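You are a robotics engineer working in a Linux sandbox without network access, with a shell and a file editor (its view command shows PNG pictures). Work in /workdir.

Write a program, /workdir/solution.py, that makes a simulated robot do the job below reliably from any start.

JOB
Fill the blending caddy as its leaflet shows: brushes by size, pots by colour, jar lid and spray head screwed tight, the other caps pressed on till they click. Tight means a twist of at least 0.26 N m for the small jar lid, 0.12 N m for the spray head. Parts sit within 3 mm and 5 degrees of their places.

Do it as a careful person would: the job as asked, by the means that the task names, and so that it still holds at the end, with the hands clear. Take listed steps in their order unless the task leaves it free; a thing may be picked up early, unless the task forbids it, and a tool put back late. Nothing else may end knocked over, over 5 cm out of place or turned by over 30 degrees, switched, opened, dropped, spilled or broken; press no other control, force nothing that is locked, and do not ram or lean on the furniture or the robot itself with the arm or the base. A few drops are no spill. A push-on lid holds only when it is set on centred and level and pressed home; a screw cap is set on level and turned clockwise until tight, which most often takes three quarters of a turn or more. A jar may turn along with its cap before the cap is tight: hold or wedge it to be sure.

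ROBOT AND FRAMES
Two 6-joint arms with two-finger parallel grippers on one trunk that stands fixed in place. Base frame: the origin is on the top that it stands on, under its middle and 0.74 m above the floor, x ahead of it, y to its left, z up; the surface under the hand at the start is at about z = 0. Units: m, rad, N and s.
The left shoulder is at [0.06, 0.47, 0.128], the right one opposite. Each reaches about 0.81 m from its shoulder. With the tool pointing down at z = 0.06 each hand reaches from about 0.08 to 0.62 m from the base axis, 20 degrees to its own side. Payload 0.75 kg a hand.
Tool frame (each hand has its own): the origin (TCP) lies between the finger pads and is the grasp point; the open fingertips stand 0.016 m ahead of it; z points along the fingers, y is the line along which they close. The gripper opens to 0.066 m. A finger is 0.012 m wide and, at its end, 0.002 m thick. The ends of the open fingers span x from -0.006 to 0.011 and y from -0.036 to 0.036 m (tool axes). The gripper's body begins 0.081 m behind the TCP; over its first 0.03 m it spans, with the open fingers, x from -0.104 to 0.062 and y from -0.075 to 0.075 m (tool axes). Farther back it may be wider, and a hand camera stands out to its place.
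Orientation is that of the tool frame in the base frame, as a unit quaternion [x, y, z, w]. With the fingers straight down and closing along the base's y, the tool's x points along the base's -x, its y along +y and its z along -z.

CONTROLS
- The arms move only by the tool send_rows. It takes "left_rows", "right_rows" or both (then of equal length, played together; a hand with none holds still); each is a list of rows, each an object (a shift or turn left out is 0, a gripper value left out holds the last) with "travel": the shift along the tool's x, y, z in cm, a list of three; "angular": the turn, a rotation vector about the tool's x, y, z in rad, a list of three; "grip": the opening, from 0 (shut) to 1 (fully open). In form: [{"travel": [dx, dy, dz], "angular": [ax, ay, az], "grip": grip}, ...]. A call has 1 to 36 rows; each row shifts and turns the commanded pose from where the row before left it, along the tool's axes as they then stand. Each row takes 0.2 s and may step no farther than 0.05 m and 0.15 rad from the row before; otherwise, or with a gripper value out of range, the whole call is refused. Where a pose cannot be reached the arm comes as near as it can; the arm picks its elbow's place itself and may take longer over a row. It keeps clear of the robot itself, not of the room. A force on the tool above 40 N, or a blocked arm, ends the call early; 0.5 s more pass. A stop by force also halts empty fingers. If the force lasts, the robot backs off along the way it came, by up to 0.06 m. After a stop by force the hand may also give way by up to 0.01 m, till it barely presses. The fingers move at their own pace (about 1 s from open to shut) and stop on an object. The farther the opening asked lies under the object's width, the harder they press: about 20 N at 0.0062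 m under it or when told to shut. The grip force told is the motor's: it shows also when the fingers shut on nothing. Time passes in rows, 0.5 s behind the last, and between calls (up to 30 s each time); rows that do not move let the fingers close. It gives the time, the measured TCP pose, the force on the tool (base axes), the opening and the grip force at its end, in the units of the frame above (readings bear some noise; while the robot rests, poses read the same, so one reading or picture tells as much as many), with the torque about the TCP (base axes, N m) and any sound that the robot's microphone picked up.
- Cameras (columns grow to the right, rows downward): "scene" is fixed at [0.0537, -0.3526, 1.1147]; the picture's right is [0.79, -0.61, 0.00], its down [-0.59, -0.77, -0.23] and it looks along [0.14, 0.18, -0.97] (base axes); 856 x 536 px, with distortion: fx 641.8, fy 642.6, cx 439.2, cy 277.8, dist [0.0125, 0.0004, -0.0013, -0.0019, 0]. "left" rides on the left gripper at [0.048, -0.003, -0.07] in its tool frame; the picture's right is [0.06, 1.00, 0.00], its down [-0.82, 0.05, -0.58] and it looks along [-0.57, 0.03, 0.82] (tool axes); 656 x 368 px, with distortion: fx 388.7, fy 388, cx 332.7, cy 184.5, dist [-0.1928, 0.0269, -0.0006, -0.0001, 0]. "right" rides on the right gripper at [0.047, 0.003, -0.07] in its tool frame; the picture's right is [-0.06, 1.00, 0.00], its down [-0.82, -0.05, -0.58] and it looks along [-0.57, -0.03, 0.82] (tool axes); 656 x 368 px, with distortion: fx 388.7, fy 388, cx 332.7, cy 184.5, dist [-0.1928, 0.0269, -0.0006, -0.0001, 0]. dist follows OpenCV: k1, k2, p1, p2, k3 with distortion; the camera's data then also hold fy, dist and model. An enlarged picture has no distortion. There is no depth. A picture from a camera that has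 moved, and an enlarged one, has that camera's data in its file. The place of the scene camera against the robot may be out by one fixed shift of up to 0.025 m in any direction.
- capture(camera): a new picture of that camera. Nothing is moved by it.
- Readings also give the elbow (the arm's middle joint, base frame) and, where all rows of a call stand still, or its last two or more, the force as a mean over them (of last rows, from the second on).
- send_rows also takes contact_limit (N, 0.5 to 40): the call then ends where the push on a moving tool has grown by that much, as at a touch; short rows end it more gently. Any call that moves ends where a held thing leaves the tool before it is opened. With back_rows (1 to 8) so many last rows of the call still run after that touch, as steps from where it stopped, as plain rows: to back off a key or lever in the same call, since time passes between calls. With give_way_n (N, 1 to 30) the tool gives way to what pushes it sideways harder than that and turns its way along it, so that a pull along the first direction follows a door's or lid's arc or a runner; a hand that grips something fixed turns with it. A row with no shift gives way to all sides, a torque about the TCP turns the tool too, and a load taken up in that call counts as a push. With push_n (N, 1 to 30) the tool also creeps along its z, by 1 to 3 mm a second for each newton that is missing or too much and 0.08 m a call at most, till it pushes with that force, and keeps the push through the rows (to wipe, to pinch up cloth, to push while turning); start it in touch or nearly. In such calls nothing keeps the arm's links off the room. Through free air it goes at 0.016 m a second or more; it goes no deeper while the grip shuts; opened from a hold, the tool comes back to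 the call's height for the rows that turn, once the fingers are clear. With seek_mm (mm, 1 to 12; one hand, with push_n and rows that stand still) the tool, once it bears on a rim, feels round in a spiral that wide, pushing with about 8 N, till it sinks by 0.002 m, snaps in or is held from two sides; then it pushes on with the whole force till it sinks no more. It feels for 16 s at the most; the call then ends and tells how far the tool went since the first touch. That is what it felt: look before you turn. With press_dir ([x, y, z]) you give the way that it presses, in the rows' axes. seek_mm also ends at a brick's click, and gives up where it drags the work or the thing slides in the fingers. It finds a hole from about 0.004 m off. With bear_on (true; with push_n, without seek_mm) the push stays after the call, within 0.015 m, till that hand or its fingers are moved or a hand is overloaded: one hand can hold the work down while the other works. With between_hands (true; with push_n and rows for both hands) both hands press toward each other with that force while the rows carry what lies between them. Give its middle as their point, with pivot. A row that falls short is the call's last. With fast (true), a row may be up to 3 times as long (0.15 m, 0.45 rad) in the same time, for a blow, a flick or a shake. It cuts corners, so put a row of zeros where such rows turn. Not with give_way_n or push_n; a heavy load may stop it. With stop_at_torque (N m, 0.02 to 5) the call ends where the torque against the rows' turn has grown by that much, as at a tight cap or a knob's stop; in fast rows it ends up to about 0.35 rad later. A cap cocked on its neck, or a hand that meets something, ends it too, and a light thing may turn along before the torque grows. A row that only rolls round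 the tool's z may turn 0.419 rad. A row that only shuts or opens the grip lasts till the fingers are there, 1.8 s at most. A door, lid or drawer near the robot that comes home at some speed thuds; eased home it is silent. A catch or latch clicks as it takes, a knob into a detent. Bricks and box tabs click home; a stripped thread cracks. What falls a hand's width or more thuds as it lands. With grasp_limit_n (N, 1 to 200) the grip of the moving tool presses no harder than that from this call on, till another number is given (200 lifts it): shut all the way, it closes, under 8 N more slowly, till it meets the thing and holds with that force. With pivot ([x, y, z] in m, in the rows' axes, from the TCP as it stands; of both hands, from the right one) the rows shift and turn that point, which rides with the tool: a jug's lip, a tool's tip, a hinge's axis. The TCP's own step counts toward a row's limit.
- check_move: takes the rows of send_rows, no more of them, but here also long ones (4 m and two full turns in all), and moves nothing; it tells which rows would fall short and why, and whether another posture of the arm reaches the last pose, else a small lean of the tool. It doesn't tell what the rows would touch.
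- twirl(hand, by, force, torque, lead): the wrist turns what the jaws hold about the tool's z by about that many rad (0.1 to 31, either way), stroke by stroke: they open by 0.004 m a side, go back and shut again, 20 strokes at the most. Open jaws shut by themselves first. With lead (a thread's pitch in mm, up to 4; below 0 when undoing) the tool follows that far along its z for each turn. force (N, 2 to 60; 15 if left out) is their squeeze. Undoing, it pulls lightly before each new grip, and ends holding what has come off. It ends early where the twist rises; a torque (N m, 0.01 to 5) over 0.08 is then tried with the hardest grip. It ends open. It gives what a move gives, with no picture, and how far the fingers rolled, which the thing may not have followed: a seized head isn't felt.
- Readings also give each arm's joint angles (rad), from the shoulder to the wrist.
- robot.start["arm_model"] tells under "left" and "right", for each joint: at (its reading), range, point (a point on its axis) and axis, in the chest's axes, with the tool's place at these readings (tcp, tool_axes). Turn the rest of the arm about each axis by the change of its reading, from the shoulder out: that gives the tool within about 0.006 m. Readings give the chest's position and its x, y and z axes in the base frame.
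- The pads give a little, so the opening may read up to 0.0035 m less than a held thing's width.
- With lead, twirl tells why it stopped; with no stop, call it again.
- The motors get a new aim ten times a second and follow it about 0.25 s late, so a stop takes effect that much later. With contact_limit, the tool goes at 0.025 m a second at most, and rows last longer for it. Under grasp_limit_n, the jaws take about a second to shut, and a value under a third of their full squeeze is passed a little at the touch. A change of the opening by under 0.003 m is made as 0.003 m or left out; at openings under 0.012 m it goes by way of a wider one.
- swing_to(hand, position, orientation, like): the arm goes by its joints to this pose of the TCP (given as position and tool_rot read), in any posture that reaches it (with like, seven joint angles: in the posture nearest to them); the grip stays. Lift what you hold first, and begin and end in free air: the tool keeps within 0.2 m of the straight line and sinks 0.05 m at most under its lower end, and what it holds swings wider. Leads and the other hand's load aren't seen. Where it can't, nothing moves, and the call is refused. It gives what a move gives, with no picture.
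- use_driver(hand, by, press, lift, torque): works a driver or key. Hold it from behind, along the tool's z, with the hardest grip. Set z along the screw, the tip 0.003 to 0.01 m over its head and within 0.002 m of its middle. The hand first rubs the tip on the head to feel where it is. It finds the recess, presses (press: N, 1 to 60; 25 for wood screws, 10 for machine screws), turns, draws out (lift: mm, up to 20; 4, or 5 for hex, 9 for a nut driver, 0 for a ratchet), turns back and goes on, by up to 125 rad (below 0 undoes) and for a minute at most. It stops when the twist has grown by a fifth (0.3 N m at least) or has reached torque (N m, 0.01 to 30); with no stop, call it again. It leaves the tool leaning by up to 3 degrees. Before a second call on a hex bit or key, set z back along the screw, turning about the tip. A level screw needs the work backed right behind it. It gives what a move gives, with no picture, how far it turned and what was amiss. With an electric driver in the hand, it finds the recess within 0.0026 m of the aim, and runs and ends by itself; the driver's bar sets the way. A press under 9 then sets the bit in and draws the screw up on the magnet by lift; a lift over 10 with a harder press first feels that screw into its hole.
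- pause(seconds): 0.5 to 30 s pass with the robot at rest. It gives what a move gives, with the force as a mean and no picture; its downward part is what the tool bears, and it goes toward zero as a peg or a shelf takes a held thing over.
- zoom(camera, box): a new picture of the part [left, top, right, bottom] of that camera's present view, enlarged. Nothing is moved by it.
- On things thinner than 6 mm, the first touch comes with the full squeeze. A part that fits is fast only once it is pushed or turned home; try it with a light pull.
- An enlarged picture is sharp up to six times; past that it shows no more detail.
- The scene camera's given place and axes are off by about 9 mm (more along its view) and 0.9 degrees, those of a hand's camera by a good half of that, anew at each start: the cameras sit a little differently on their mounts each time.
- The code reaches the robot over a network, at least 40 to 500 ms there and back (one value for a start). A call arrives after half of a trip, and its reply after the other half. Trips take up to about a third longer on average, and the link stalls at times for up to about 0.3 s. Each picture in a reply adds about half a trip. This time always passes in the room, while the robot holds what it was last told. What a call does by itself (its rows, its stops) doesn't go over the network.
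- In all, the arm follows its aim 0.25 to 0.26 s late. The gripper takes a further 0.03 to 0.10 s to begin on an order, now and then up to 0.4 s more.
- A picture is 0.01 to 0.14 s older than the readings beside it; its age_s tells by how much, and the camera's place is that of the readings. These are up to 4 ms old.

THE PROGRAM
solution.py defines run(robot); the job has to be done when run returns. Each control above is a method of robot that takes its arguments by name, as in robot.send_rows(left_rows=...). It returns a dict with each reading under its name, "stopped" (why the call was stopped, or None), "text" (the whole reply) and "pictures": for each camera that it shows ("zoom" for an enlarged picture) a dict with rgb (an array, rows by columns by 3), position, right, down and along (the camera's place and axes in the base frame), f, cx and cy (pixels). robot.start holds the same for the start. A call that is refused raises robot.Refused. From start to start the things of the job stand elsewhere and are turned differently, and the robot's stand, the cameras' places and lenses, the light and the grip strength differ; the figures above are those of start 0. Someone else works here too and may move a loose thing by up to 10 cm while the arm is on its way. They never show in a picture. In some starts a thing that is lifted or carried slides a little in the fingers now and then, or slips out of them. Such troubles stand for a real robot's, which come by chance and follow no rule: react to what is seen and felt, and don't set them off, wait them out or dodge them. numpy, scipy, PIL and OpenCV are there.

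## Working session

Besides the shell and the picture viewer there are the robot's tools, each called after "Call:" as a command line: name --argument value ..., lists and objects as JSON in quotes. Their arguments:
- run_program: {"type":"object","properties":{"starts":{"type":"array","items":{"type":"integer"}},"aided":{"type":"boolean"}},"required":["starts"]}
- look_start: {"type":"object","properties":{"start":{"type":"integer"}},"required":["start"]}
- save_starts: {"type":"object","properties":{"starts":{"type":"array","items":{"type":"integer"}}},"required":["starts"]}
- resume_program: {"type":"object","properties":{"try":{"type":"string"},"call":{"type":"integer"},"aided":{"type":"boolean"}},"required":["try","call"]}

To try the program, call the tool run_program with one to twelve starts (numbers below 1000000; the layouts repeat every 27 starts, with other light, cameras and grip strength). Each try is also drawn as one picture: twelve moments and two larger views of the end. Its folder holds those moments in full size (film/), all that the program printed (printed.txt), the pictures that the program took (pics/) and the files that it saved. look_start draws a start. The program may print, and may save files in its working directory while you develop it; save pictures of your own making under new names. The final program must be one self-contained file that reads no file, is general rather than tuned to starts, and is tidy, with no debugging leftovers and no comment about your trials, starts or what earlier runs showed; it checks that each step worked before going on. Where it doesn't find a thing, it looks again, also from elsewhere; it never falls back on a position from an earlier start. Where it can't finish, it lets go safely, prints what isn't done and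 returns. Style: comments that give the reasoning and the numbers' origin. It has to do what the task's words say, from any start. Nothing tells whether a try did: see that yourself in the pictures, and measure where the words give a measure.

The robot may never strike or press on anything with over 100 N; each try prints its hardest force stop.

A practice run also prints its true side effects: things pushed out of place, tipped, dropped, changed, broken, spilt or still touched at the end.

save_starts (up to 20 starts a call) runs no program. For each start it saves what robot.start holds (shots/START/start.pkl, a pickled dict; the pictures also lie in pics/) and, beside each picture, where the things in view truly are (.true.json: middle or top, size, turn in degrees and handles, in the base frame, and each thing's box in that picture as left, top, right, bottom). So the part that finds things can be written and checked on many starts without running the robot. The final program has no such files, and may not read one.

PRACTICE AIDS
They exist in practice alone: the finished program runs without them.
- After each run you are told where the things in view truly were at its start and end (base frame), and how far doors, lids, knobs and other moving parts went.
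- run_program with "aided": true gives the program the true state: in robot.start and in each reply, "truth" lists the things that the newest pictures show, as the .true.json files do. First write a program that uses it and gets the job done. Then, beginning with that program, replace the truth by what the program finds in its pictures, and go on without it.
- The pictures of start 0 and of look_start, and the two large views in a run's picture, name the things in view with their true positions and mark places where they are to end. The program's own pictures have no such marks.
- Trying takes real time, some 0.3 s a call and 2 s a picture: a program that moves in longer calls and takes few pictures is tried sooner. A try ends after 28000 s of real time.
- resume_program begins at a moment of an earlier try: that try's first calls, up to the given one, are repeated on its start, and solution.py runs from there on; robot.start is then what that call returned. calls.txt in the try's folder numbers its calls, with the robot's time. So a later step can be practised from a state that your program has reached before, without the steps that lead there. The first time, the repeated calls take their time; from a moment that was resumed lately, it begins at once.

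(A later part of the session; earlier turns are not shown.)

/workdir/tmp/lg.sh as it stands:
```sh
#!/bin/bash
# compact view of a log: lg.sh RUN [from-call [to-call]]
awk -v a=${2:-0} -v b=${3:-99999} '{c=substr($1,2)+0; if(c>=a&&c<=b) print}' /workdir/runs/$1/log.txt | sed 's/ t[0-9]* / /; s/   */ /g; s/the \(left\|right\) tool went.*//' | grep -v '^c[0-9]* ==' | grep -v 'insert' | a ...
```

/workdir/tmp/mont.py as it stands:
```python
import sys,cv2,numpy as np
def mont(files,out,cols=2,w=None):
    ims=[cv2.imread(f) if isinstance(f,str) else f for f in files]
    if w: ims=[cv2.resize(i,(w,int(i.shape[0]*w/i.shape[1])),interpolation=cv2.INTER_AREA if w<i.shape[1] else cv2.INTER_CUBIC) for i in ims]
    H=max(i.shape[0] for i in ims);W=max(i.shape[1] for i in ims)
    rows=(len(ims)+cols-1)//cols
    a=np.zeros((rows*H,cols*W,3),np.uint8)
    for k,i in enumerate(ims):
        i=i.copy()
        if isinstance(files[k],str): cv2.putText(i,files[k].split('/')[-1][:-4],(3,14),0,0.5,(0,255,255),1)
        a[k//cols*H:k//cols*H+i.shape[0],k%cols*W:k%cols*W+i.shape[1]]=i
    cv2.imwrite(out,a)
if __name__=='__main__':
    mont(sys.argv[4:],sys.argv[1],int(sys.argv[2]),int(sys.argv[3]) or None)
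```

```bash
cd /workdir; awk '{c=substr($1,2)+0; if(c>=468&&c<=720) print}' runs/062_start203/log.txt | sed 's/ t[0-9]* / /; s/  */ /g; s/ brush//' | grep -v "== \|insert\|caddy 2\|caddy 1[5-9]" | cut -c1-130
```

```text
c468 seated white 46/58 merit 0.65 off (-0.1 -2.6 -0.2) (-1.3 -0.7 0.0) mid (-1.3 -0.2) true (-1.5 -1.4) tilt 1 yaw 0
c471 top black m 0.67 lean (0.8 -1.0) spin 0.1 true (0.7 -0.8) tilt 0 yaw 0
c473 caddy 306/324 seat moved (-0.0 0.1 -0.1)
c474 top red m 0.50 lean (0.7 4.9) spin 0.1 ASKEW true (0.5 1.7) tilt 2 yaw 0
c477 top blue m 0.53 lean (5.7 3.3) spin -0.4 ASKEW true (2.5 1.5) tilt 2 yaw 0
c480 top green m 0.52 lean (-4.6 0.2) spin -1.9 ASKEW true (-1.5 0.4) tilt 2 yaw -2
c483 top white m 0.53 lean (-3.9 -2.4) spin -0.4 ASKEW true (-1.5 -1.4) tilt 1 yaw 0
c483 take red right lean -65 head -0 w 15.6 gap 7.0 at (380.2 -205.0 11.9)
c485 sight 62/62 merit 0.79 moved (-2.5 0.3 -0.2) turned (0.0 0.0 -0.0)
c490 held w 15.2 off (0.2 0.0 -1.0) ease 1.0
c492 in hand 63/95 slip (-0.1 0.6 -0.2) (2.0 -0.0 1.3) w 15.2
c492 caddy 0/0 seat moved (0.0 0.0 0.0)
c499 descend touch 77 -> 0.9 side (-0.8 -0.4)
c502 seated red 61/62 merit 0.77 off (0.2 -2.7 -0.1) (-0.9 0.1 0.0) mid (0.4 -1.0) true (0.7 -1.3) tilt 0 yaw -1
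c502 take blue right lean -65 head -10 w 13.6 gap 7.0 at (382.0 -155.3 11.9)
c504 sight 51/58 merit 0.76 moved (-1.0 0.2 -0.2) turned (0.0 -0.0 -0.0)
c510 held w 12.8 off (-0.8 0.0 -0.6) ease 1.0
c512 in hand 55/94 slip (-0.1 0.2 -0.2) (1.2 0.0 0.7) w 12.8
c512 caddy 1/1 seat moved (-0.0 -0.3 0.0)
c519 descend touch 77 -> 0.5 side (0.1 -0.1)
c522 seated blue 60/61 merit 0.84 off (-0.9 -3.7 -0.3) (-1.7 0.4 0.0) mid (-0.2 -0.6) true (-0.5 0.4) tilt 1 yaw 0
c522 take green right lean -55 head -0 w 11.8 gap 7.0 at (384.4 -114.4 11.9)
c524 sight 56/68 merit 0.63 moved (-4.3 -0.1 -0.9) turned (0.1 -0.0 0.0)
c529 held w 10.6 off (-0.1 -0.0 -0.1) ease 1.0
c531 in hand 53/93 slip (-0.6 1.1 -0.8) (0.2 -0.0 1.3) w 10.6
c531 caddy 0/0 seat moved (0.0 0.0 0.0)
c539 descend touch 77 -> -1.0 side (-0.9 1.0)
c542 seated green 51/60 merit 0.68 off (-0.1 -0.3 -0.4) (0.5 -0.3 -0.0) mid (-0.7 -1.1) true (-0.7 4.4) tilt 3 yaw 1
c542 take white left lean -55 head -90 w 10.2 gap 7.0 at (386.1 -76.2 11.9)
c545 sight 19/48 merit 0.27 moved (-0.0 0.1 0.1) turned (0.0 0.0 -0.0)
c550 held w 8.8 off (-0.4 -0.0 -1.1) ease 1.0
c552 in hand 50/96 slip (-0.0 -0.4 -0.0) (-1.9 0.1 -0.4) w 8.8
c560 descend touch 77 -> -1.7 side (-0.8 0.2)
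c563 seated white 46/56 merit 0.69 off (0.2 0.4 0.2) (-0.8 -0.4 -0.0) mid (-0.5 1.9) true (-1.6 2.7) tilt 2 yaw 0
c567 top black m 0.64 lean (1.1 -0.4) spin 0.1 true (0.7 -0.8) tilt 0 yaw 0
c570 top red m 0.67 lean (0.0 -1.0) spin -1.4 true (-0.3 -1.4) tilt 0 yaw -1
c573 top blue m 0.68 lean (3.8 5.4) spin 0.1 ASKEW true (1.5 2.5) tilt 2 yaw 0
c576 top green m 0.58 lean (-1.8 6.6) spin 1.2 ASKEW true (-0.7 2.4) tilt 2 yaw 1
c578 caddy 100/106 seat moved (0.3 -0.1 -0.0)
c579 top white m 0.57 lean (-3.3 5.1) spin 0.6 ASKEW true (-1.6 2.7) tilt 2 yaw 0
c579 take blue right lean -65 head -10 w 13.6 gap 7.0 at (381.4 -155.4 11.8)
c582 sight 61/62 merit 0.83 moved (-2.7 0.8 -0.4) turned (-0.0 0.0 0.1)
c587 held w 12.8 off (0.8 -0.0 -1.3) ease 1.0
c589 in hand 51/93 slip (-0.1 1.4 -0.1) (0.3 0.0 1.7) w 12.8
c596 descend touch 77 -> -0.9 side (0.5 0.7)
c599 seated blue 59/60 merit 0.83 off (-0.9 -3.6 -0.3) (-2.0 0.7 0.0) mid (0.5 0.1) true (0.4 3.4) tilt 3 yaw -1
c599 take green right lean -55 head -0 w 11.8 gap 7.0 at (383.1 -114.3 11.7)
c601 sight 47/50 merit 0.77 moved (0.8 0.6 -0.0) turned (-0.0 0.0 0.0)
c606 held w 10.8 off (-0.0 -0.0 -0.5) ease 1.0
c608 in hand 58/93 slip (-0.2 0.8 -0.3) (-0.5 0.1 0.4) w 11.0
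c608 caddy 0/0 seat moved (0.0 0.0 0.0)
c614 descend touch 77 -> 0.7 side (0.0 0.7)
c617 seated green 56/66 merit 0.62 off (-0.8 -2.8 -1.0) (0.8 0.1 0.0) mid (-0.6 -4.3) true (-0.7 4.5) tilt 3 yaw 0
c617 take white left lean -55 head -90 w 10.2 gap 7.0 at (385.5 -76.5 11.7)
c620 sight 40/50 merit 0.66 moved (0.5 1.1 -0.0) turned (0.0 0.0 -0.0)
c625 held w 8.8 off (-0.8 -0.0 -0.6) ease 1.0
c627 in hand 51/96 slip (-0.3 -0.5 -0.5) (-1.0 0.2 -0.2) w 8.8
c633 descend touch 77 -> -1.1 side (-0.5 -0.2)
c636 seated white 54/57 merit 0.78 off (-0.1 -0.7 -0.1) (-0.2 -0.3 0.0) mid (-0.7 -0.3) true (1.5 0.9) tilt 0 yaw 0
c640 top black m 0.62 lean (-0.4 8.7) spin 0.0 ASKEW true (0.6 3.1) tilt 3 yaw 0
c643 top red m 0.63 lean (2.4 8.6) spin -1.4 ASKEW true (1.5 3.7) tilt 3 yaw -1
c646 top blue m 0.66 lean (4.4 9.3) spin -0.9 ASKEW true (1.3 4.5) tilt 3 yaw -1
c649 top green m 0.59 lean (6.7 9.1) spin 0.1 ASKEW true (3.3 4.6) tilt 4 yaw 0
c651 caddy 116/122 seat moved (0.0 0.3 -0.0)
c652 top white m 0.59 lean (1.8 -0.8) spin 0.1 true (1.4 0.8) tilt 0 yaw 0
c652 take black right lean -55 head 120 w 17.4 gap 7.0 at (375.8 -261.1 12.0)
c654 sight 48/67 merit 0.46 moved (0.3 -0.9 -0.7) turned (-0.0 0.0 0.1)
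c659 held w 16.5 off (0.1 0.0 0.0) ease 1.0
c661 in hand 52/89 slip (0.0 0.7 0.1) (0.4 0.4 0.1) w 16.5
c661 caddy 55/57 seat moved (0.0 -0.0 0.4)
c668 descend touch 77 -> -1.0 side (0.2 0.6)
c671 seated black 49/67 merit 0.48 off (-0.8 -0.2 -0.3) (0.2 0.4 0.0) mid (-0.1 -0.7) true (-1.3 -0.8) tilt 2 yaw 0
c671 take red right lean -65 head -10 w 15.6 gap 7.0 at (378.0 -204.4 11.9)
c674 sight 58/58 merit 0.79 moved (-1.0 0.3 -0.1) turned (-0.1 0.0 0.3)
c679 held w 15.4 off (-0.5 0.0 -0.4) ease 1.0
c681 in hand 59/96 slip (0.0 0.7 -0.1) (1.1 -0.1 1.0) w 15.4
c681 caddy 0/0 seat moved (0.0 0.0 0.0)
c689 descend touch 77 -> -0.3 side (-0.8 -0.1)
c692 seated red 62/62 merit 0.80 off (-0.1 -2.8 -0.1) (-0.9 0.2 -0.0) mid (0.3 -1.1) true (-0.4 -1.4) tilt 0 yaw -1
c692 take blue right lean -65 head -10 w 13.6 gap 7.0 at (379.8 -154.7 11.9)
c694 sight 59/60 merit 0.84 moved (-1.7 0.9 -0.2) turned (-0.1 0.0 0.2)
c699 held w 12.8 off (-0.2 0.0 0.0) ease 1.0
c701 in hand 55/94 slip (-0.1 0.7 -0.1) (1.0 -0.2 1.1) w 12.8
c709 descend touch 77 -> -0.5 side (-0.5 -0.5)
c712 seated blue 58/59 merit 0.82 off (0.1 -3.4 -0.3) (-1.8 0.0 0.0) mid (0.2 -0.0) true (0.4 3.4) tilt 2 yaw 0
c712 take green right lean -65 head -10 w 11.8 gap 7.0 at (381.8 -112.1 11.9)
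c714 sight 50/55 merit 0.72 moved (0.8 -0.2 -0.1) turned (-0.0 0.0 0.1)
```

```bash
cd /workdir; tmp/lg.sh 062_start191 880 1470 | sed 's/|tap |d [0-9]* -> /~/g; s/ B / /g' | cut -c1-1500; echo; tmp/lg.sh 062_start196 560 1180 | sed 's/|tap |d [0-9]* -> /~/g; s/ B / /g' | cut -c1-1500
```

```text
 |d 11 -> 0.6 |seated bottle 112/152 m0.68 off (0.9 1.6 0.3) (0.6 -0.3 0.0) mid (0.7 1.2)
c890 take jar lid left lean -30 head -75 w 47.2 gap 7.0 at (463.9 115.3 -1.9) |sight 82/86 m0.73 moved (-0.0 0.9 0.4) |held w 47.2 off (-0.6 0.0 -0.3) ease 1.0 |ih 55/55 slip (-0.4 3.6 -0.2) (1.2 -0.2 -2.7) w 47.2 |ih 55/55 slip (-0.0 0.0 -0.0) (0.0 -0.0 -0.0) w 47.2 |caddy 126/129 (-0.2 0.1 0.3) |d 10 -> 9.7 |seek (-0.1 0.5 -0.8) |d 9 -> 5.1 |run down: sunk -4.5 to (0.3 -0.3 11.4) |ih 61/61 slip (-0.0 0.9 -0.0) (-2.9 -0.1 3.1) w 46.5 |foot 120/163 moved (0.7 -1.6 0.4) |foot 147/198 moved (1.2 -2.9 -0.4) |foot 102/199 moved (-1.2 2.1 -0.4) |twist f0.13 f0.09 f0.13 0.20 0.21 0.20 0.21 0.18 0.19 0.17 0.17 0.17 0.19 0.11 0.16 0.19 0.14 0.17 0.17 0.20 / / f0.09 f0.08 f0.17 0.16 0.29 0.47 0.61 0.22 0.60 / => 0.41 |ih 61/61 slip (-0.0 0.3 -0.0) (0.1 -0.0 0.1) w 46.5 |ih 61/61 slip (0.0 0.0 0.0) (-0.0 -0.0 0.0) w 46.5 |caddy 123/130 (-0.1 -0.0 -0.0) |d 15 -> 5.6 ~6.1 ~5.8 ~5.8 ~6.0 ~5.6 ~5.8 ~5.8 ~6.1 ~6.3 ~5.6 ~5.7 ~5.3 |ih 61/61 slip (-0.0 0.3 -0.0) (0.0 0.0 -0.1) w 46.5 |caddy 125/133 (0.5 -0.2 -0.0) |d 15 -> 5.8 ~5.4 ~5.3 ~5.4 ~5.4 ~5.2 ~5.5 ~5.4 ~5.8 ~5.5 ~15.4 ~5.0 ~5.3 |ih 60/60 slip (0.0 -0.5 0.0) (-0.1 0.0 -0.3) w 46.5 |caddy 128/134 (-0.2 0.1 0.1) |d 15 -> 5.4 ~5.1 ~5.3 ~5.7 ~5.1 ~5.4 ~5.3 ~5.5 ~5.4 ~6.3 ~15.8 ~5.0 ~5.1 B
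c1373 !!! Trouble: the closed jar does not go in. |ih 60/60 slip (0.2 0.2 0.1) (-0.1 -0.0 -0.1) w 46.5 |d 4 -> 5.8 |fit caddy 1026/1071 (-0.2 -0.1 -0.4) (0.0) |search closed jar |found {'closed jar': '(1.3 1.0 0.1) up 1.00 z 0.033'}
c1416 take closed jar right lean -10 head -150 w 47.2 gap 7.0 at (121.3 -79.0 0.1) |sight 71/74 m0.75 moved (-0.3 -0.1 -0.3) |held w 47.2 off (0.1 0.0 0.0) ease 1.0 |ih 92/109 slip (-0.7 -0.1 -0.1) (-0.1 0.1 0.3) w 47.2 |ih 92/109 slip (-0.0 0.0 -0.0) (0.0 0.0 -0.0) w 47.2 |caddy 84/91 (-0.2 -0.4 0.3) |d 15 -> -1.6 |seated closed jar 115/116 m0.70 off (1.2 1.2 -0.3) (0.8 -1.2 -0.0) mid (0.5 0.7)
c1447 take spray head left lean -90 head -45 w 3.7 gap 7.0 at (555.6 24.8 16.4) |sight 56/62 m0.82 moved (-0.9 0.5 -0.3) |held w 2.6 off (-0.2 -0.0 0.0) ease 1.0 |ih 45/54 slip (0.0 -0.1 -0.2) (-0.6 -0.3 -0.2) w 2.6

 |d 15 -> -0.3 |seated cup 166/223 m0.56 off (0.7 -0.4 -0.1) (-0.1 -0.2 0.0) mid (0.6 -0.3)
c566 take jar left lean -40 head -15 w 48.0 gap 7.0 at (342.2 202.2 -5.3)
c569 !!! Trouble: the jar is not where it was. |fit caddy 1263/1354 (0.0 -0.1 0.2) (-0.0) |search jar |found {'jar': '(36.8 60.5 3.1) up 1.00 z 0.029'}
c599 take jar left lean -40 head -0 w 48.0 gap 7.0 at (379.0 262.8 -2.2) |sight 70/203 m0.30 moved (1.3 0.0 -0.9) |held w 44.9 off (-0.7 -0.0 -0.9) ease 1.0 |ih 73/136 slip (-0.6 0.7 -0.6) (2.4 0.2 -0.5) w 44.9 |ih 72/136 slip (-0.0 -0.1 -0.0) (-0.1 0.0 0.1) w 44.9 |caddy 54/56 (0.0 -0.1 0.7) |d 15 -> 3.3 |seated jar 89/152 m0.48 off (-1.5 -0.9 -1.0) (0.6 -0.3 -0.0) mid (-1.7 -1.3)
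c628 take bottle left lean 30 head 165 w 36.0 gap 7.0 at (388.9 319.5 1.2) |sight 111/152 m0.62 moved (0.5 1.2 -1.3) |held w 35.0 off (-0.7 0.0 -0.3) ease 1.0 |ih 73/125 slip (0.1 2.3 -0.1) (0.1 0.7 -0.1) w 35.0 |ih 76/125 slip (-0.1 0.2 0.0) (-0.0 -0.0 0.1) w 35.0 |caddy 76/89 (0.2 -0.1 0.0) |d 15 -> 0.1 |seated bottle 113/153 m0.62 off (1.2 0.9 0.2) (0.6 -1.2 0.0) mid (0.4 0.5)
c659 take jar lid left lean -10 head -150 w 47.2 gap 7.0 at (427.1 195.8 0.9) |sight 64/64 m0.75 moved (0.3 -0.6 0.4) |held w 47.6 off (-4.1 0.0 0.4) ease 1.0 |ih 71/73 slip (-0.1 0.4 -0.1) (1.4 0.8 5.4) w 47.5 |d 4 -> 1.8 
c682 take jar lid right lean -10 head 105 w 47.2 gap 7.0 at (130.0 30.0 0.0) |sight 77/86 m0.51 moved (-1.1 4.1 0.1) |held w 47.2 off (-0.6 -0.0 -0.4) ease 1.0 |ih 64/67 slip (-0.0 -0.9 -0.0) (0.3 0.1 0.3) w 47.2 |ih 64/67 slip (-0.0 -0.1 -0.0) (-0.0 0.0 0.0) w 47.2 |caddy 93/98 (-0.1 0.1 0.1) |d 10 -> 0.6 |run down: sunk 0.7 to (1.4 1.3 0.0) |ih 104/115 slip (-1.1 -0.4 -0.2) (-0.1 0.1 0.0) w 47.6 |foot 48/136 moved (-1.7 11.3 -0.2) |foot 59/137 moved (-0.7 -2.0 4.4) |twist f0.07 f0.03 f0.05 0.22 0.14 0.11 0.15 0.27 0.40 0.50 0.49 / => 0.40 |ih 97/116 slip (-0.0 0.1 -0.0) (0.0 -0.0 -0.0) w 47.6 |ih 98/116 slip (0.0 -0.0 0.0) (0.0 -0.0 -0.0) w 47.6 |caddy 81/89 (-0.0 0.3 -0.2) |d 15 -> 9.5 ~7.7 ~12.9 ~11.9 ~12.4 ~12.6 ~10.9 ~12.6 ~11.6 ~12.3 ~12.1 ~11.8 ~12.3 |ih 98/110 slip (0.9 -3.6 0.2) (-0.3 0.1 -0.1) w 47.6 |caddy 80/92 (-0.2 0.1 -0.1) |d 15 -> 12.7 ~11.7 ~12.6 ~11.3 ~13.0 ~12.5 ~10.9 ~12.9 ~11.8 ~12.9 ~12.2 ~12.3 ~12.6 |ih 96/109 slip (2.3 -0.5 0.6) (0.1 -0.2 -0.4) w 47.6 |caddy 83/90 (0.1 0.1 -0.2) |d 15 -> 12.0 ~12.2 ~12.1 ~12.2 ~12.1 ~12.4 ~11.7 ~12.3 ~12.9 ~13.0 ~12.7 ~11.7 ~12.8 B
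c1077 !!! Trouble: the closed jar does not go in. |ih 100/109 slip (-1.5 -0.9 -0.4) (0.0 0.0 0.1) w 47.6 |d 4 -> 1.9 |fit caddy 1116/1221 (0.3 -0.1 -0.4) (-0.0) |search closed jar |found {'closed jar': '(-2.0 -8.5 0.6) up 1.00 z 0.034', 'overcap': '(-1.2 -7.3 0.5) up 0.01 z 0.012'}
c1124 take closed jar right lean -10 head -105 w 47.2 gap 7.0 at (68.0 -128.5 0.6) |sight 115/128 m0.64 moved (-0.1 0.2 0.2) |held w 47.6 off (0.1 0.0 -0.1) ease 1.0 |ih 95/111 slip (-0.7 -2.3 -0.1) (0.2 0.2 1.4) w 47.6 |ih 84/113 slip (0.6 1.2 0.1) (0.1 -0.0 -0.2) w 47.6 |caddy 91/99 (0.1 0.1 0.4) |d 15 -> -0.8 |seated closed jar 114/116 m0.69 off (3.9 0.2 -0.1) (0.5 -3.1 -0.0) mid (2.1 -0.1)
c1156 take spray head left lean -110 head -75 w 3.7 gap 7.0 at (434.3 11.0 16.5) |sight 45/49 m0.83 moved (1.0 -0.7 -0.1) |held w 2.6 off (0.3 0.0 0.3) ease 1.0 |ih 28/35 slip (-0.3 0.0 0.8) (0.4 0.8 0.2) w 2.9 |d 4 -> -4.3 
```

```bash
cd /workdir; ls runs/062_start196/ | grep -E "c0(6[89]|7|8)|c11[0-5]" | tr '\n' ' '; d=runs/062_start196; python3 tmp/mont.py tmp/m.png 3 520 $(ls $d/c07*_{held,foot}.jpg $d/c08*_held.jpg $d/c11[45]*_{held,seated}.jpg 2>/dev/null | sort | head -12); grep calibrated runs/062_*/log.txt | sed 's/runs.062_start//; s/.log.txt:/ /' | tr '\n' ';'
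```

```text
c0685_part.jpg c0695_held.jpg c0696_held.jpg c0760_held.jpg c0763_foot.jpg c0768_foot.jpg c0788_held.jpg c0789_held.jpg c0872_held.jpg c1126_part.jpg c1136_held.jpg c1137_held.jpg c1156_seated.jpg c1159_part.jpg 191 c91 t208 calibrated 29;193 c91 t177 calibrated 28;196 c91 t211 calibrated 29;197     if RESUME is None: f(w); say('calibrated', len(w.sightings));199 c91 t183 calibrated 27;200 c91 t201 calibrated 28;203 c91 t183 calibrated 28;204 c92 t204 calibrated 27;206 c90 t187 calibrated 26;207 c91 t171 calibrated 27;208 c93 t232 calibrated 26;210 c89 t204 calibrated 28;
```

View /workdir/tmp/m.png

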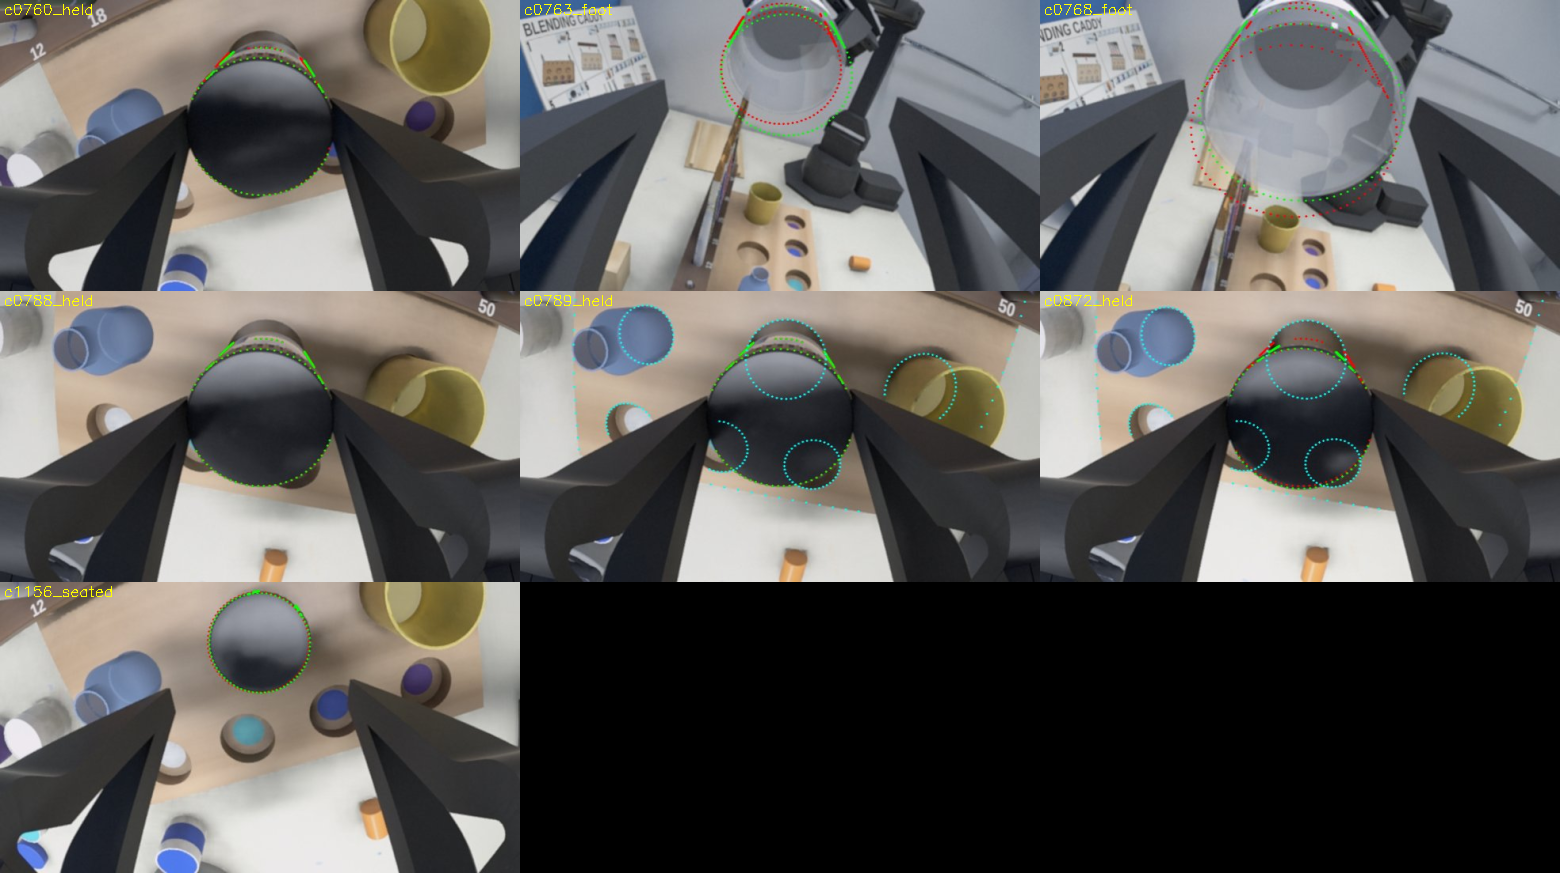

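```bash
cd /workdir; tmp/lg.sh 062_start193 490 1300 | sed 's/|tap |d [0-9]* -> /~/g; s/ B / /g' | cut -c1-1100; d=runs/062_start193; ls $d | grep -E "c0(5|6|7|8|9)|c1[012]" | tr '\n' ' '
```

```text
 |d 77 -> -1.3 |seated white brush 33/47 m0.56 off (0.4 -1.4 -0.1) (-0.4 -0.3 0.0) mid (-0.2 -0.7) true (-1.5 -2.0) tilt 0 yaw 0 |caddy 190/197 (0.8 -0.5 -0.1) |top black brush m 0.62 lean (-8.5 1.0) spin 0.9 ASKEW true (-3.5 0.3) tilt 3 yaw 1 |caddy 232/239 (-0.2 1.2 -0.1) |top red brush m 0.61 lean (1.1 -1.8) spin 0.8 true (-0.5 -1.7) tilt 0 yaw 2 |caddy 215/227 (-0.3 -0.8 -0.1) |top blue brush m 0.66 lean (-0.2 -1.6) spin 0.8 true (-1.4 -1.6) tilt 0 yaw 1 |caddy 199/213 (0.4 -0.7 -0.1) |top green brush m 0.61 lean (0.9 -2.0) spin -0.8 true (0.7 -1.7) tilt 0 yaw 0 |caddy 197/204 (-0.3 0.5 -0.0) |top white brush m 0.62 lean (-0.5 -1.8) spin -1.3 true (-1.3 -1.8) tilt 0 yaw 0
c515 take black brush right lean -55 head 120 w 17.4 gap 7.0 at (372.2 -261.0 11.9) |sight 32/43 m0.51 moved (-0.3 0.5 -0.1) |held w 16.8 off (1.0 -0.0 -0.1) ease 1.0 |ih 41/93 slip (-0.5 -0.5 -0.7) (0.2 0.1 0.2) w 16.8 |caddy 45/49 (0.6 -0.5 0.5) |d 77 -> -0.6 |seated black brush 44/59 m0.50 off (-0.3 -2.3 -0.5) (-1.3 1.0 -0.0) mid (1.7 0.2) true (0.5 -0.8) tilt 0 yaw 0 |caddy 273/311 (-0.3 -0.5 -0.1) |top black brush m 0.58 lean (-0.2 -0.1) spin -0.2 true (0.6 -0.9) tilt 0 yaw 0 |caddy 280/307 (0.2 0.6 -0.1) |top red brush m 0.63 lean (0.8 -1.5) spin 1.3 true (-0.4 -1.7) tilt 0 yaw 2 |caddy 246/276 (-0.6 0.5 -0.0) |top blue brush m 0.60 lean (0.7 -0.7) spin 1.4 true (-0.6 -1.7) tilt 0 yaw 1 |caddy 192/212 (-0.5 -0.5 -0.1) |top green brush m 0.53 lean (1.2 -1.6) spin -0.6 true (0.4 -1.9) tilt 0 yaw 0 |caddy 205/233 (0.2 -0.5 0.0) |top white brush m 0.47 lean (0.0 -1.4) spin -1.3 true (-0.4 -1.9) tilt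 0 yaw 0
c551 take cup left lean 20 head 45 w 54.5 gap 7.0 at (497.4 69.6 1.4) |sight 176/237 m0.64 moved (0.6 0.3 -1.1) |held w 53.2 off (-0.2 -0.0 -0.1) ease 1.0 |ih 134/165 slip (0.3 -0.2 -0.1) (-0.3 1.1 0.2) w 53.2 |d 4 -> -0.9 
c577 take cup right lean -40 head 30 w 54.5 gap 7.0 at (40.0 170.0 0.0) |sight 171/227 m0.52 moved (-1.8 1.3 -1.6) |held w 51.5 off (1.0 -0.0 -1.1) ease 1.0 |ih 182/195 slip (0.1 -0.2 0.1) (0.8 0.3 -0.1) w 51.8 |ih 183/195 slip (0.0 -0.0 0.0) (0.0 -0.0 -0.0) w 51.8 |caddy 48/53 (1.0 0.8 0.3) |d 15 -> 9.4 ~8.4 ~12.8 ~11.4 ~11.2 ~11.4 ~10.6 ~11.6 ~9.1 ~10.8 ~10.4 ~10.1 ~10.3 |ih 186/232 slip (0.7 -21.8 0.8) (1.1 -0.1 -3.9) w 51.2 |caddy 50/56 (-0.1 -0.1 0.3) |d 15 -> 10.5 ~10.0 ~11.0 ~10.3 ~10.4 ~10.0 ~10.3 ~14.0 ~10.4 ~14.1 ~13.7 ~12.9 ~13.2 |ih 171/220 slip (-0.3 -2.7 -0.5) (0.4 0.1 -0.7) w 51.0 |caddy 15/16 (-0.1 0.0 0.0) |d 15 -> 17.5 B
c783 !!! Trouble: the cup does not go in. |ih 152/221 slip (0.0 -0.2 0.0) (-0.3 -0.0 0.0) w 51.2 |d 4 -> 7.1 |fit caddy 1352/1526 (0.6 -0.7 -0.2) (-0.0) |search cup |found {'cup': '(0.7 -0.8 1.2) up 1.00 z 0.033'}
c825 take cup right lean -40 head 30 w 54.5 gap 7.0 at (39.0 170.4 -0.4) |sight 178/237 m0.54 moved (-1.5 -0.8 -0.8) |held w 51.2 off (2.2 0.0 -1.1) ease 1.0 |ih 182/192 slip (-0.1 -0.2 -0.0) (-0.1 0.2 -0.1) w 51.2 |ih 180/192 slip (0.0 -0.0 0.0) (-0.0 -0.0 0.0) w 51.2 |caddy 50/55 (0.8 0.6 0.3) |d 15 -> 8.4 ~11.6 ~11.8 ~10.7 ~10.6 ~11.2 ~9.7 ~11.3 ~9.6 ~9.4 ~9.2 ~8.8 ~9.6 |ih 183/232 slip (0.5 -22.0 0.6) (1.8 -0.1 -4.2) w 51.0 |caddy 57/59 (-0.0 -0.3 0.2) |d 15 -> 10.8 ~11.3 ~11.3 ~10.4 ~10.8 ~10.9 ~10.9 ~11.6 ~13.3 ~10.9 ~12.9 ~10.3 ~13.5 |ih 182/236 slip (-0.2 1.7 -0.4) (0.2 0.1 0.4) w 51.0 |caddy 26/27 (-0.0 0.4 0.1) |d 15 -> 9.2 ~6.3 ~12.7 ~11.5 ~12.1 ~11.5 ~11.0 ~11.0 ~10.2 ~11.4 ~9.9 ~10.2 ~10.4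 B
c1119 !!! Trouble: the cup does not go in. |ih 69/214 slip (0.1 -8.2 0.5) (-0.3 -0.6 -3.9) w 51.0 |ih 65/215 slip (0.1 0.2 0.1) (0.1 0.1 -0.3) w 51.0 |d 4 -> 18.9 B
c1133 !!! Trouble: something is in the way under the cup. |ih 65/215 slip (0.1 -0.0 0.1) (0.0 -0.0 -0.2) w 51.0
c1143 !!! Trouble: the right arm was stopped: stopped in row 1 (right hand): the force on the tool passed its limit at 40 N (the readings are from after the stop); the commanded pose is now the measured one. |ih 63/216 slip (0.1 0.4 0.3) (-0.0 0.0 0.1) w 51.0 |d 4 -> 17.8 B
c1154 !!! Trouble: something is in the way under the cup. |ih 14/192 slip (-1.1 29.1 -1.7) (2.5 -0.2 7.6) w 51.0 |ih 15/193 slip (-0.4 -0.2 -0.3) (-0.2 0.0 -0.7) w 51.0 |d 4 -> -0.8 |fit caddy 1463/1644 (0.0 -0.5 -0.3) (0.1) |search cup |found {'cup': '(-8.6 25.2 -7.0) up 0.03 z 0.025'}
c1201 take cup left lean -60 head 165 w 54.5 gap 7.0 at (43.7 165.4 23.7) |sight 172/246 m0.46 moved (0.6 1.7 -1.2) |held w 53.5 off (0.7 0.0 0.9) ease 1.0 |ih 194/233 slip (0.3 0.2 0.7) (-1.2 1.0 0.0) w 53.5 |d 4 -> -0.1 
c1224 take cup right lean 20 head 180 w 54.5 gap 7.0 at (160.0 120.0 0.0) |sight 125/230 m0.41 moved (-2.6 1.6 -2.8) |held w 52.1 off (0.3 0.0 0.2) ease 1.0 |ih 97/154 slip (0.1 0.1 -0.0) (0.0 0.0 -1.4) w 52.1 |ih 101/154 slip (-0.0 -0.0 0.0) (-0.0 -0.0 0.0) w 52.1 |caddy 85/94 (0.1 -0.2 -0.1) |d 15 -> -1.4 |seated cup 127/217 m0.47 off (1.4 -0.5 -0.6) (-1.1 -1.4 0.0) mid (0.6 0.1)
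c1255 take jar left lean 40 head -75 w 48.0 gap 7.0 at (331.1 169.4 -0.4) |sight 127/243 m0.42 moved (0.3 -0.1 -0.7) |held w 44.8 off (0.3 -0.0 0.2) ease 1.0 |ih 101/217 slip (0.2 -0.0 -0.1) (-0.1 0.5 -1.5) w 44.5 |ih 102/218 slip (0.0 0.0 -0.0) (0.0 0.0 0.1) w 44.5 |caddy 62/63 (0.3 1.0 -0.7) |d 15 -> 2.5 |seated jar 126/217 m0.47 off (-0.1 -0.2 -0.2) (-0.0 -0.3 0.0) mid (-0.3 -0.1)
c1287 take bottle right lean 20 head 180 w 36.0 gap 7.0 at (146.1 -31.1 0.8) |sight 118/154 m0.70 moved (1.0 -4.2 -2.6) |held w 34.2 off (1.0 0.0 0.4) ease 1.0 |ih 93/136 slip (0.4 -0.2 -0.1) (-1.0 0.2 -1.2) w 34.2
c0500_seated.jpg c0503_top.jpg c0506_top.jpg c0509_top.jpg c0512_top.jpg c0515_top.jpg c0518_part.jpg c0525_held.jpg c0536_seated.jpg c0539_top.jpg c0542_top.jpg c0545_top.jpg c0548_top.jpg c0551_top.jpg c0554_part.jpg c0564_held.jpg c0580_part.jpg c0590_held.jpg c0591_held.jpg c0684_held.jpg c0776_held.jpg c0787_held.jpg c0827_part.jpg c0837_held.jpg c0838_held.jpg c0933_held.jpg c1028_held.jpg c1124_held.jpg c1126_held.jpg c1137_held.jpg c1147_held.jpg c1158_held.jpg c1160_held.jpg c1203_part.jpg c1212_held.jpg c1227_part.jpg c1235_held.jpg c1236_held.jpg c1255_seated.jpg c1258_part.jpg c1267_held.jpg c1268_held.jpg c1287_seated.jpg c1290_part.jpg 
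```

```bash
cd /workdir; d=runs/062_start193; python3 tmp/mont.py tmp/m.png 3 520 $d/c0580_part.jpg $d/c0591_held.jpg $d/c0684_held.jpg $d/c1028_held.jpg $d/c1124_held.jpg $d/c1158_held.jpg; awk '{c=substr($1,2)+0; if(c>=592&&c<=606) print}' $d/raw.txt | cut -c1-150; awk '{c=substr($1,2)+0; if(c>=1138&&c<=1144) print}' $d/raw.txt | cut -c1-170
```

```text
c592 t770.2 r send_poses at (293.9 -255.0 89.5) miss (-0.3 -1.5 -1.8) F [-0.7, 0.5, 3.4] M [-0.1, 0.13, -0.02] w 51.8 22.6 
c593 t770.9 r send_poses at (294.7 -254.2 87.7) miss (0.5 -0.7 -1.5) F [-1.7, -4.5, 0.4] M [-0.02, 0.08, -0.03] w 51.8 22.9 
c594 t771.7 r send_poses at (294.6 -252.9 87.0) miss (0.3 0.6 -0.3) F [3.1, 4.7, -1.2] M [-0.13, -0.09, -0.05] w 51.8 23.3 
c595 t772.5 r send_poses at (294.3 -254.5 85.5) miss (0.1 -1.0 0.2) F [0.9, 0.9, 3.4] M [-0.11, 0.12, -0.03] w 51.8 23.1 
c596 t773.2 r send_poses at (294.3 -253.7 83.6) miss (0.1 -0.3 0.3) F [-1.6, -3.3, 1.0] M [-0.16, 0.09, -0.01] w 51.8 22.8 
c597 t774.0 r send_poses at (294.2 -254.3 81.4) miss (-0.1 -0.8 0.2) F [1.1, 0.4, 2.8] M [-0.02, 0.09, 0.05] w 51.8 22.7 
c598 t774.9 r send_poses at (294.3 -254.8 78.9) miss (0.1 -1.4 -0.4) F [-1.7, -4.3, 0.1] M [0.02, 0.09, 0.1] w 51.8 23.0 
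c599 t775.6 r send_poses at (295.0 -253.5 78.4) miss (0.7 -0.1 1.2) F [0.4, 1.7, 4.6] M [-0.04, 0.07, -0.08] w 51.8 23.3 
c600 t776.4 r send_poses at (295.5 -253.8 78.0) miss (1.2 -0.3 2.8) F [0.1, 1.0, 8.4] M [-0.16, 0.13, -0.01] w 51.5 22.8 
c601 t777.2 r send_poses at (295.4 -253.8 78.2) miss (1.1 -0.3 0.2) F [-1.6, -4.5, -0.7] M [0.1, -0.1, 0.02] w 51.5 23.1 
c602 t778.0 r send_poses at (294.9 -252.9 83.4) miss (-0.5 0.8 0.2) F [-0.5, 0.7, -5.6] M [0.11, -0.1, 0.02] w 51.5 22.9 
c603 t778.7 r send_poses at (294.9 -252.5 83.2) miss (-0.6 1.0 -0.0) F [0.6, 4.1, 0.8] M [-0.1, 0.14, -0.03] w 51.5 22.6 
c604 t779.5 r send_poses at (294.6 -253.1 81.6) miss (-0.9 0.3 0.4) F [-0.7, 2.0, 3.2] M [-0.11, 0.11, -0.01] w 51.5 23.3 
c605 t780.3 r send_poses at (295.3 -253.2 80.0) miss (-0.2 0.3 0.8) F [-0.8, 1.4, 3.9] M [-0.08, 0.09, -0.06] w 51.5 23.1 
c606 t781.0 r send_poses at (295.5 -253.8 78.1) miss (-0.1 -0.4 0.9) F [-1.7, 0.5, 6.0] M [-0.12, 0.17, -0.01] w 51.5 22.5 
c1138 t1284.5 r send_poses at (42.6 166.1 62.6) miss (2.0 1.1 5.3) F [0.7, -0.2, 12.2] M [-2.22, -0.82, -0.55] w 51.0 21.7 
c1139 t1285.3 r send_poses at (43.5 166.3 63.1) miss (2.9 1.3 7.8) F [1.9, -6.5, 14.8] M [-2.85, -0.87, -0.78] w 51.0 21.4 
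c1140 t1286.1 r send_poses at (42.8 166.3 64.0) miss (2.2 1.3 10.7) F [1.3, -12.7, 21.4] M [-3.91, -1.41, -1.02] w 51.0 22.3 
c1141 t1286.8 r send_poses at (43.1 166.7 64.7) miss (2.6 1.7 13.4) F [0.6, -12.3, 26.5] M [-4.89, -1.61, -1.08] w 51.0 22.0 
c1142 t1287.6 r send_poses at (43.4 167.0 64.8) miss (2.8 2.0 15.5) F [-0.2, -23.8, 31.8] M [-5.4, -1.71, -1.36] w 51.0 22.1 
c1143 t1288.9 r send_poses at (42.1 166.6 64.4) miss (1.6 1.5 17.1) F [-0.5, -1.1, -0.1] M [-0.06, -0.13, -0.08] w 51.0 21.8 stops so far: 1, the hardest at 40 N | stoppe
c1144 t1289.7 r take_hold at (40.8 166.0 63.8) miss (0.2 1.0 16.5) F [0.9, -9.5, 11.3] M [-2.05, -0.59, -0.48] w 51.0 22.1 stops so far: 1, the hardest at 40 N
```

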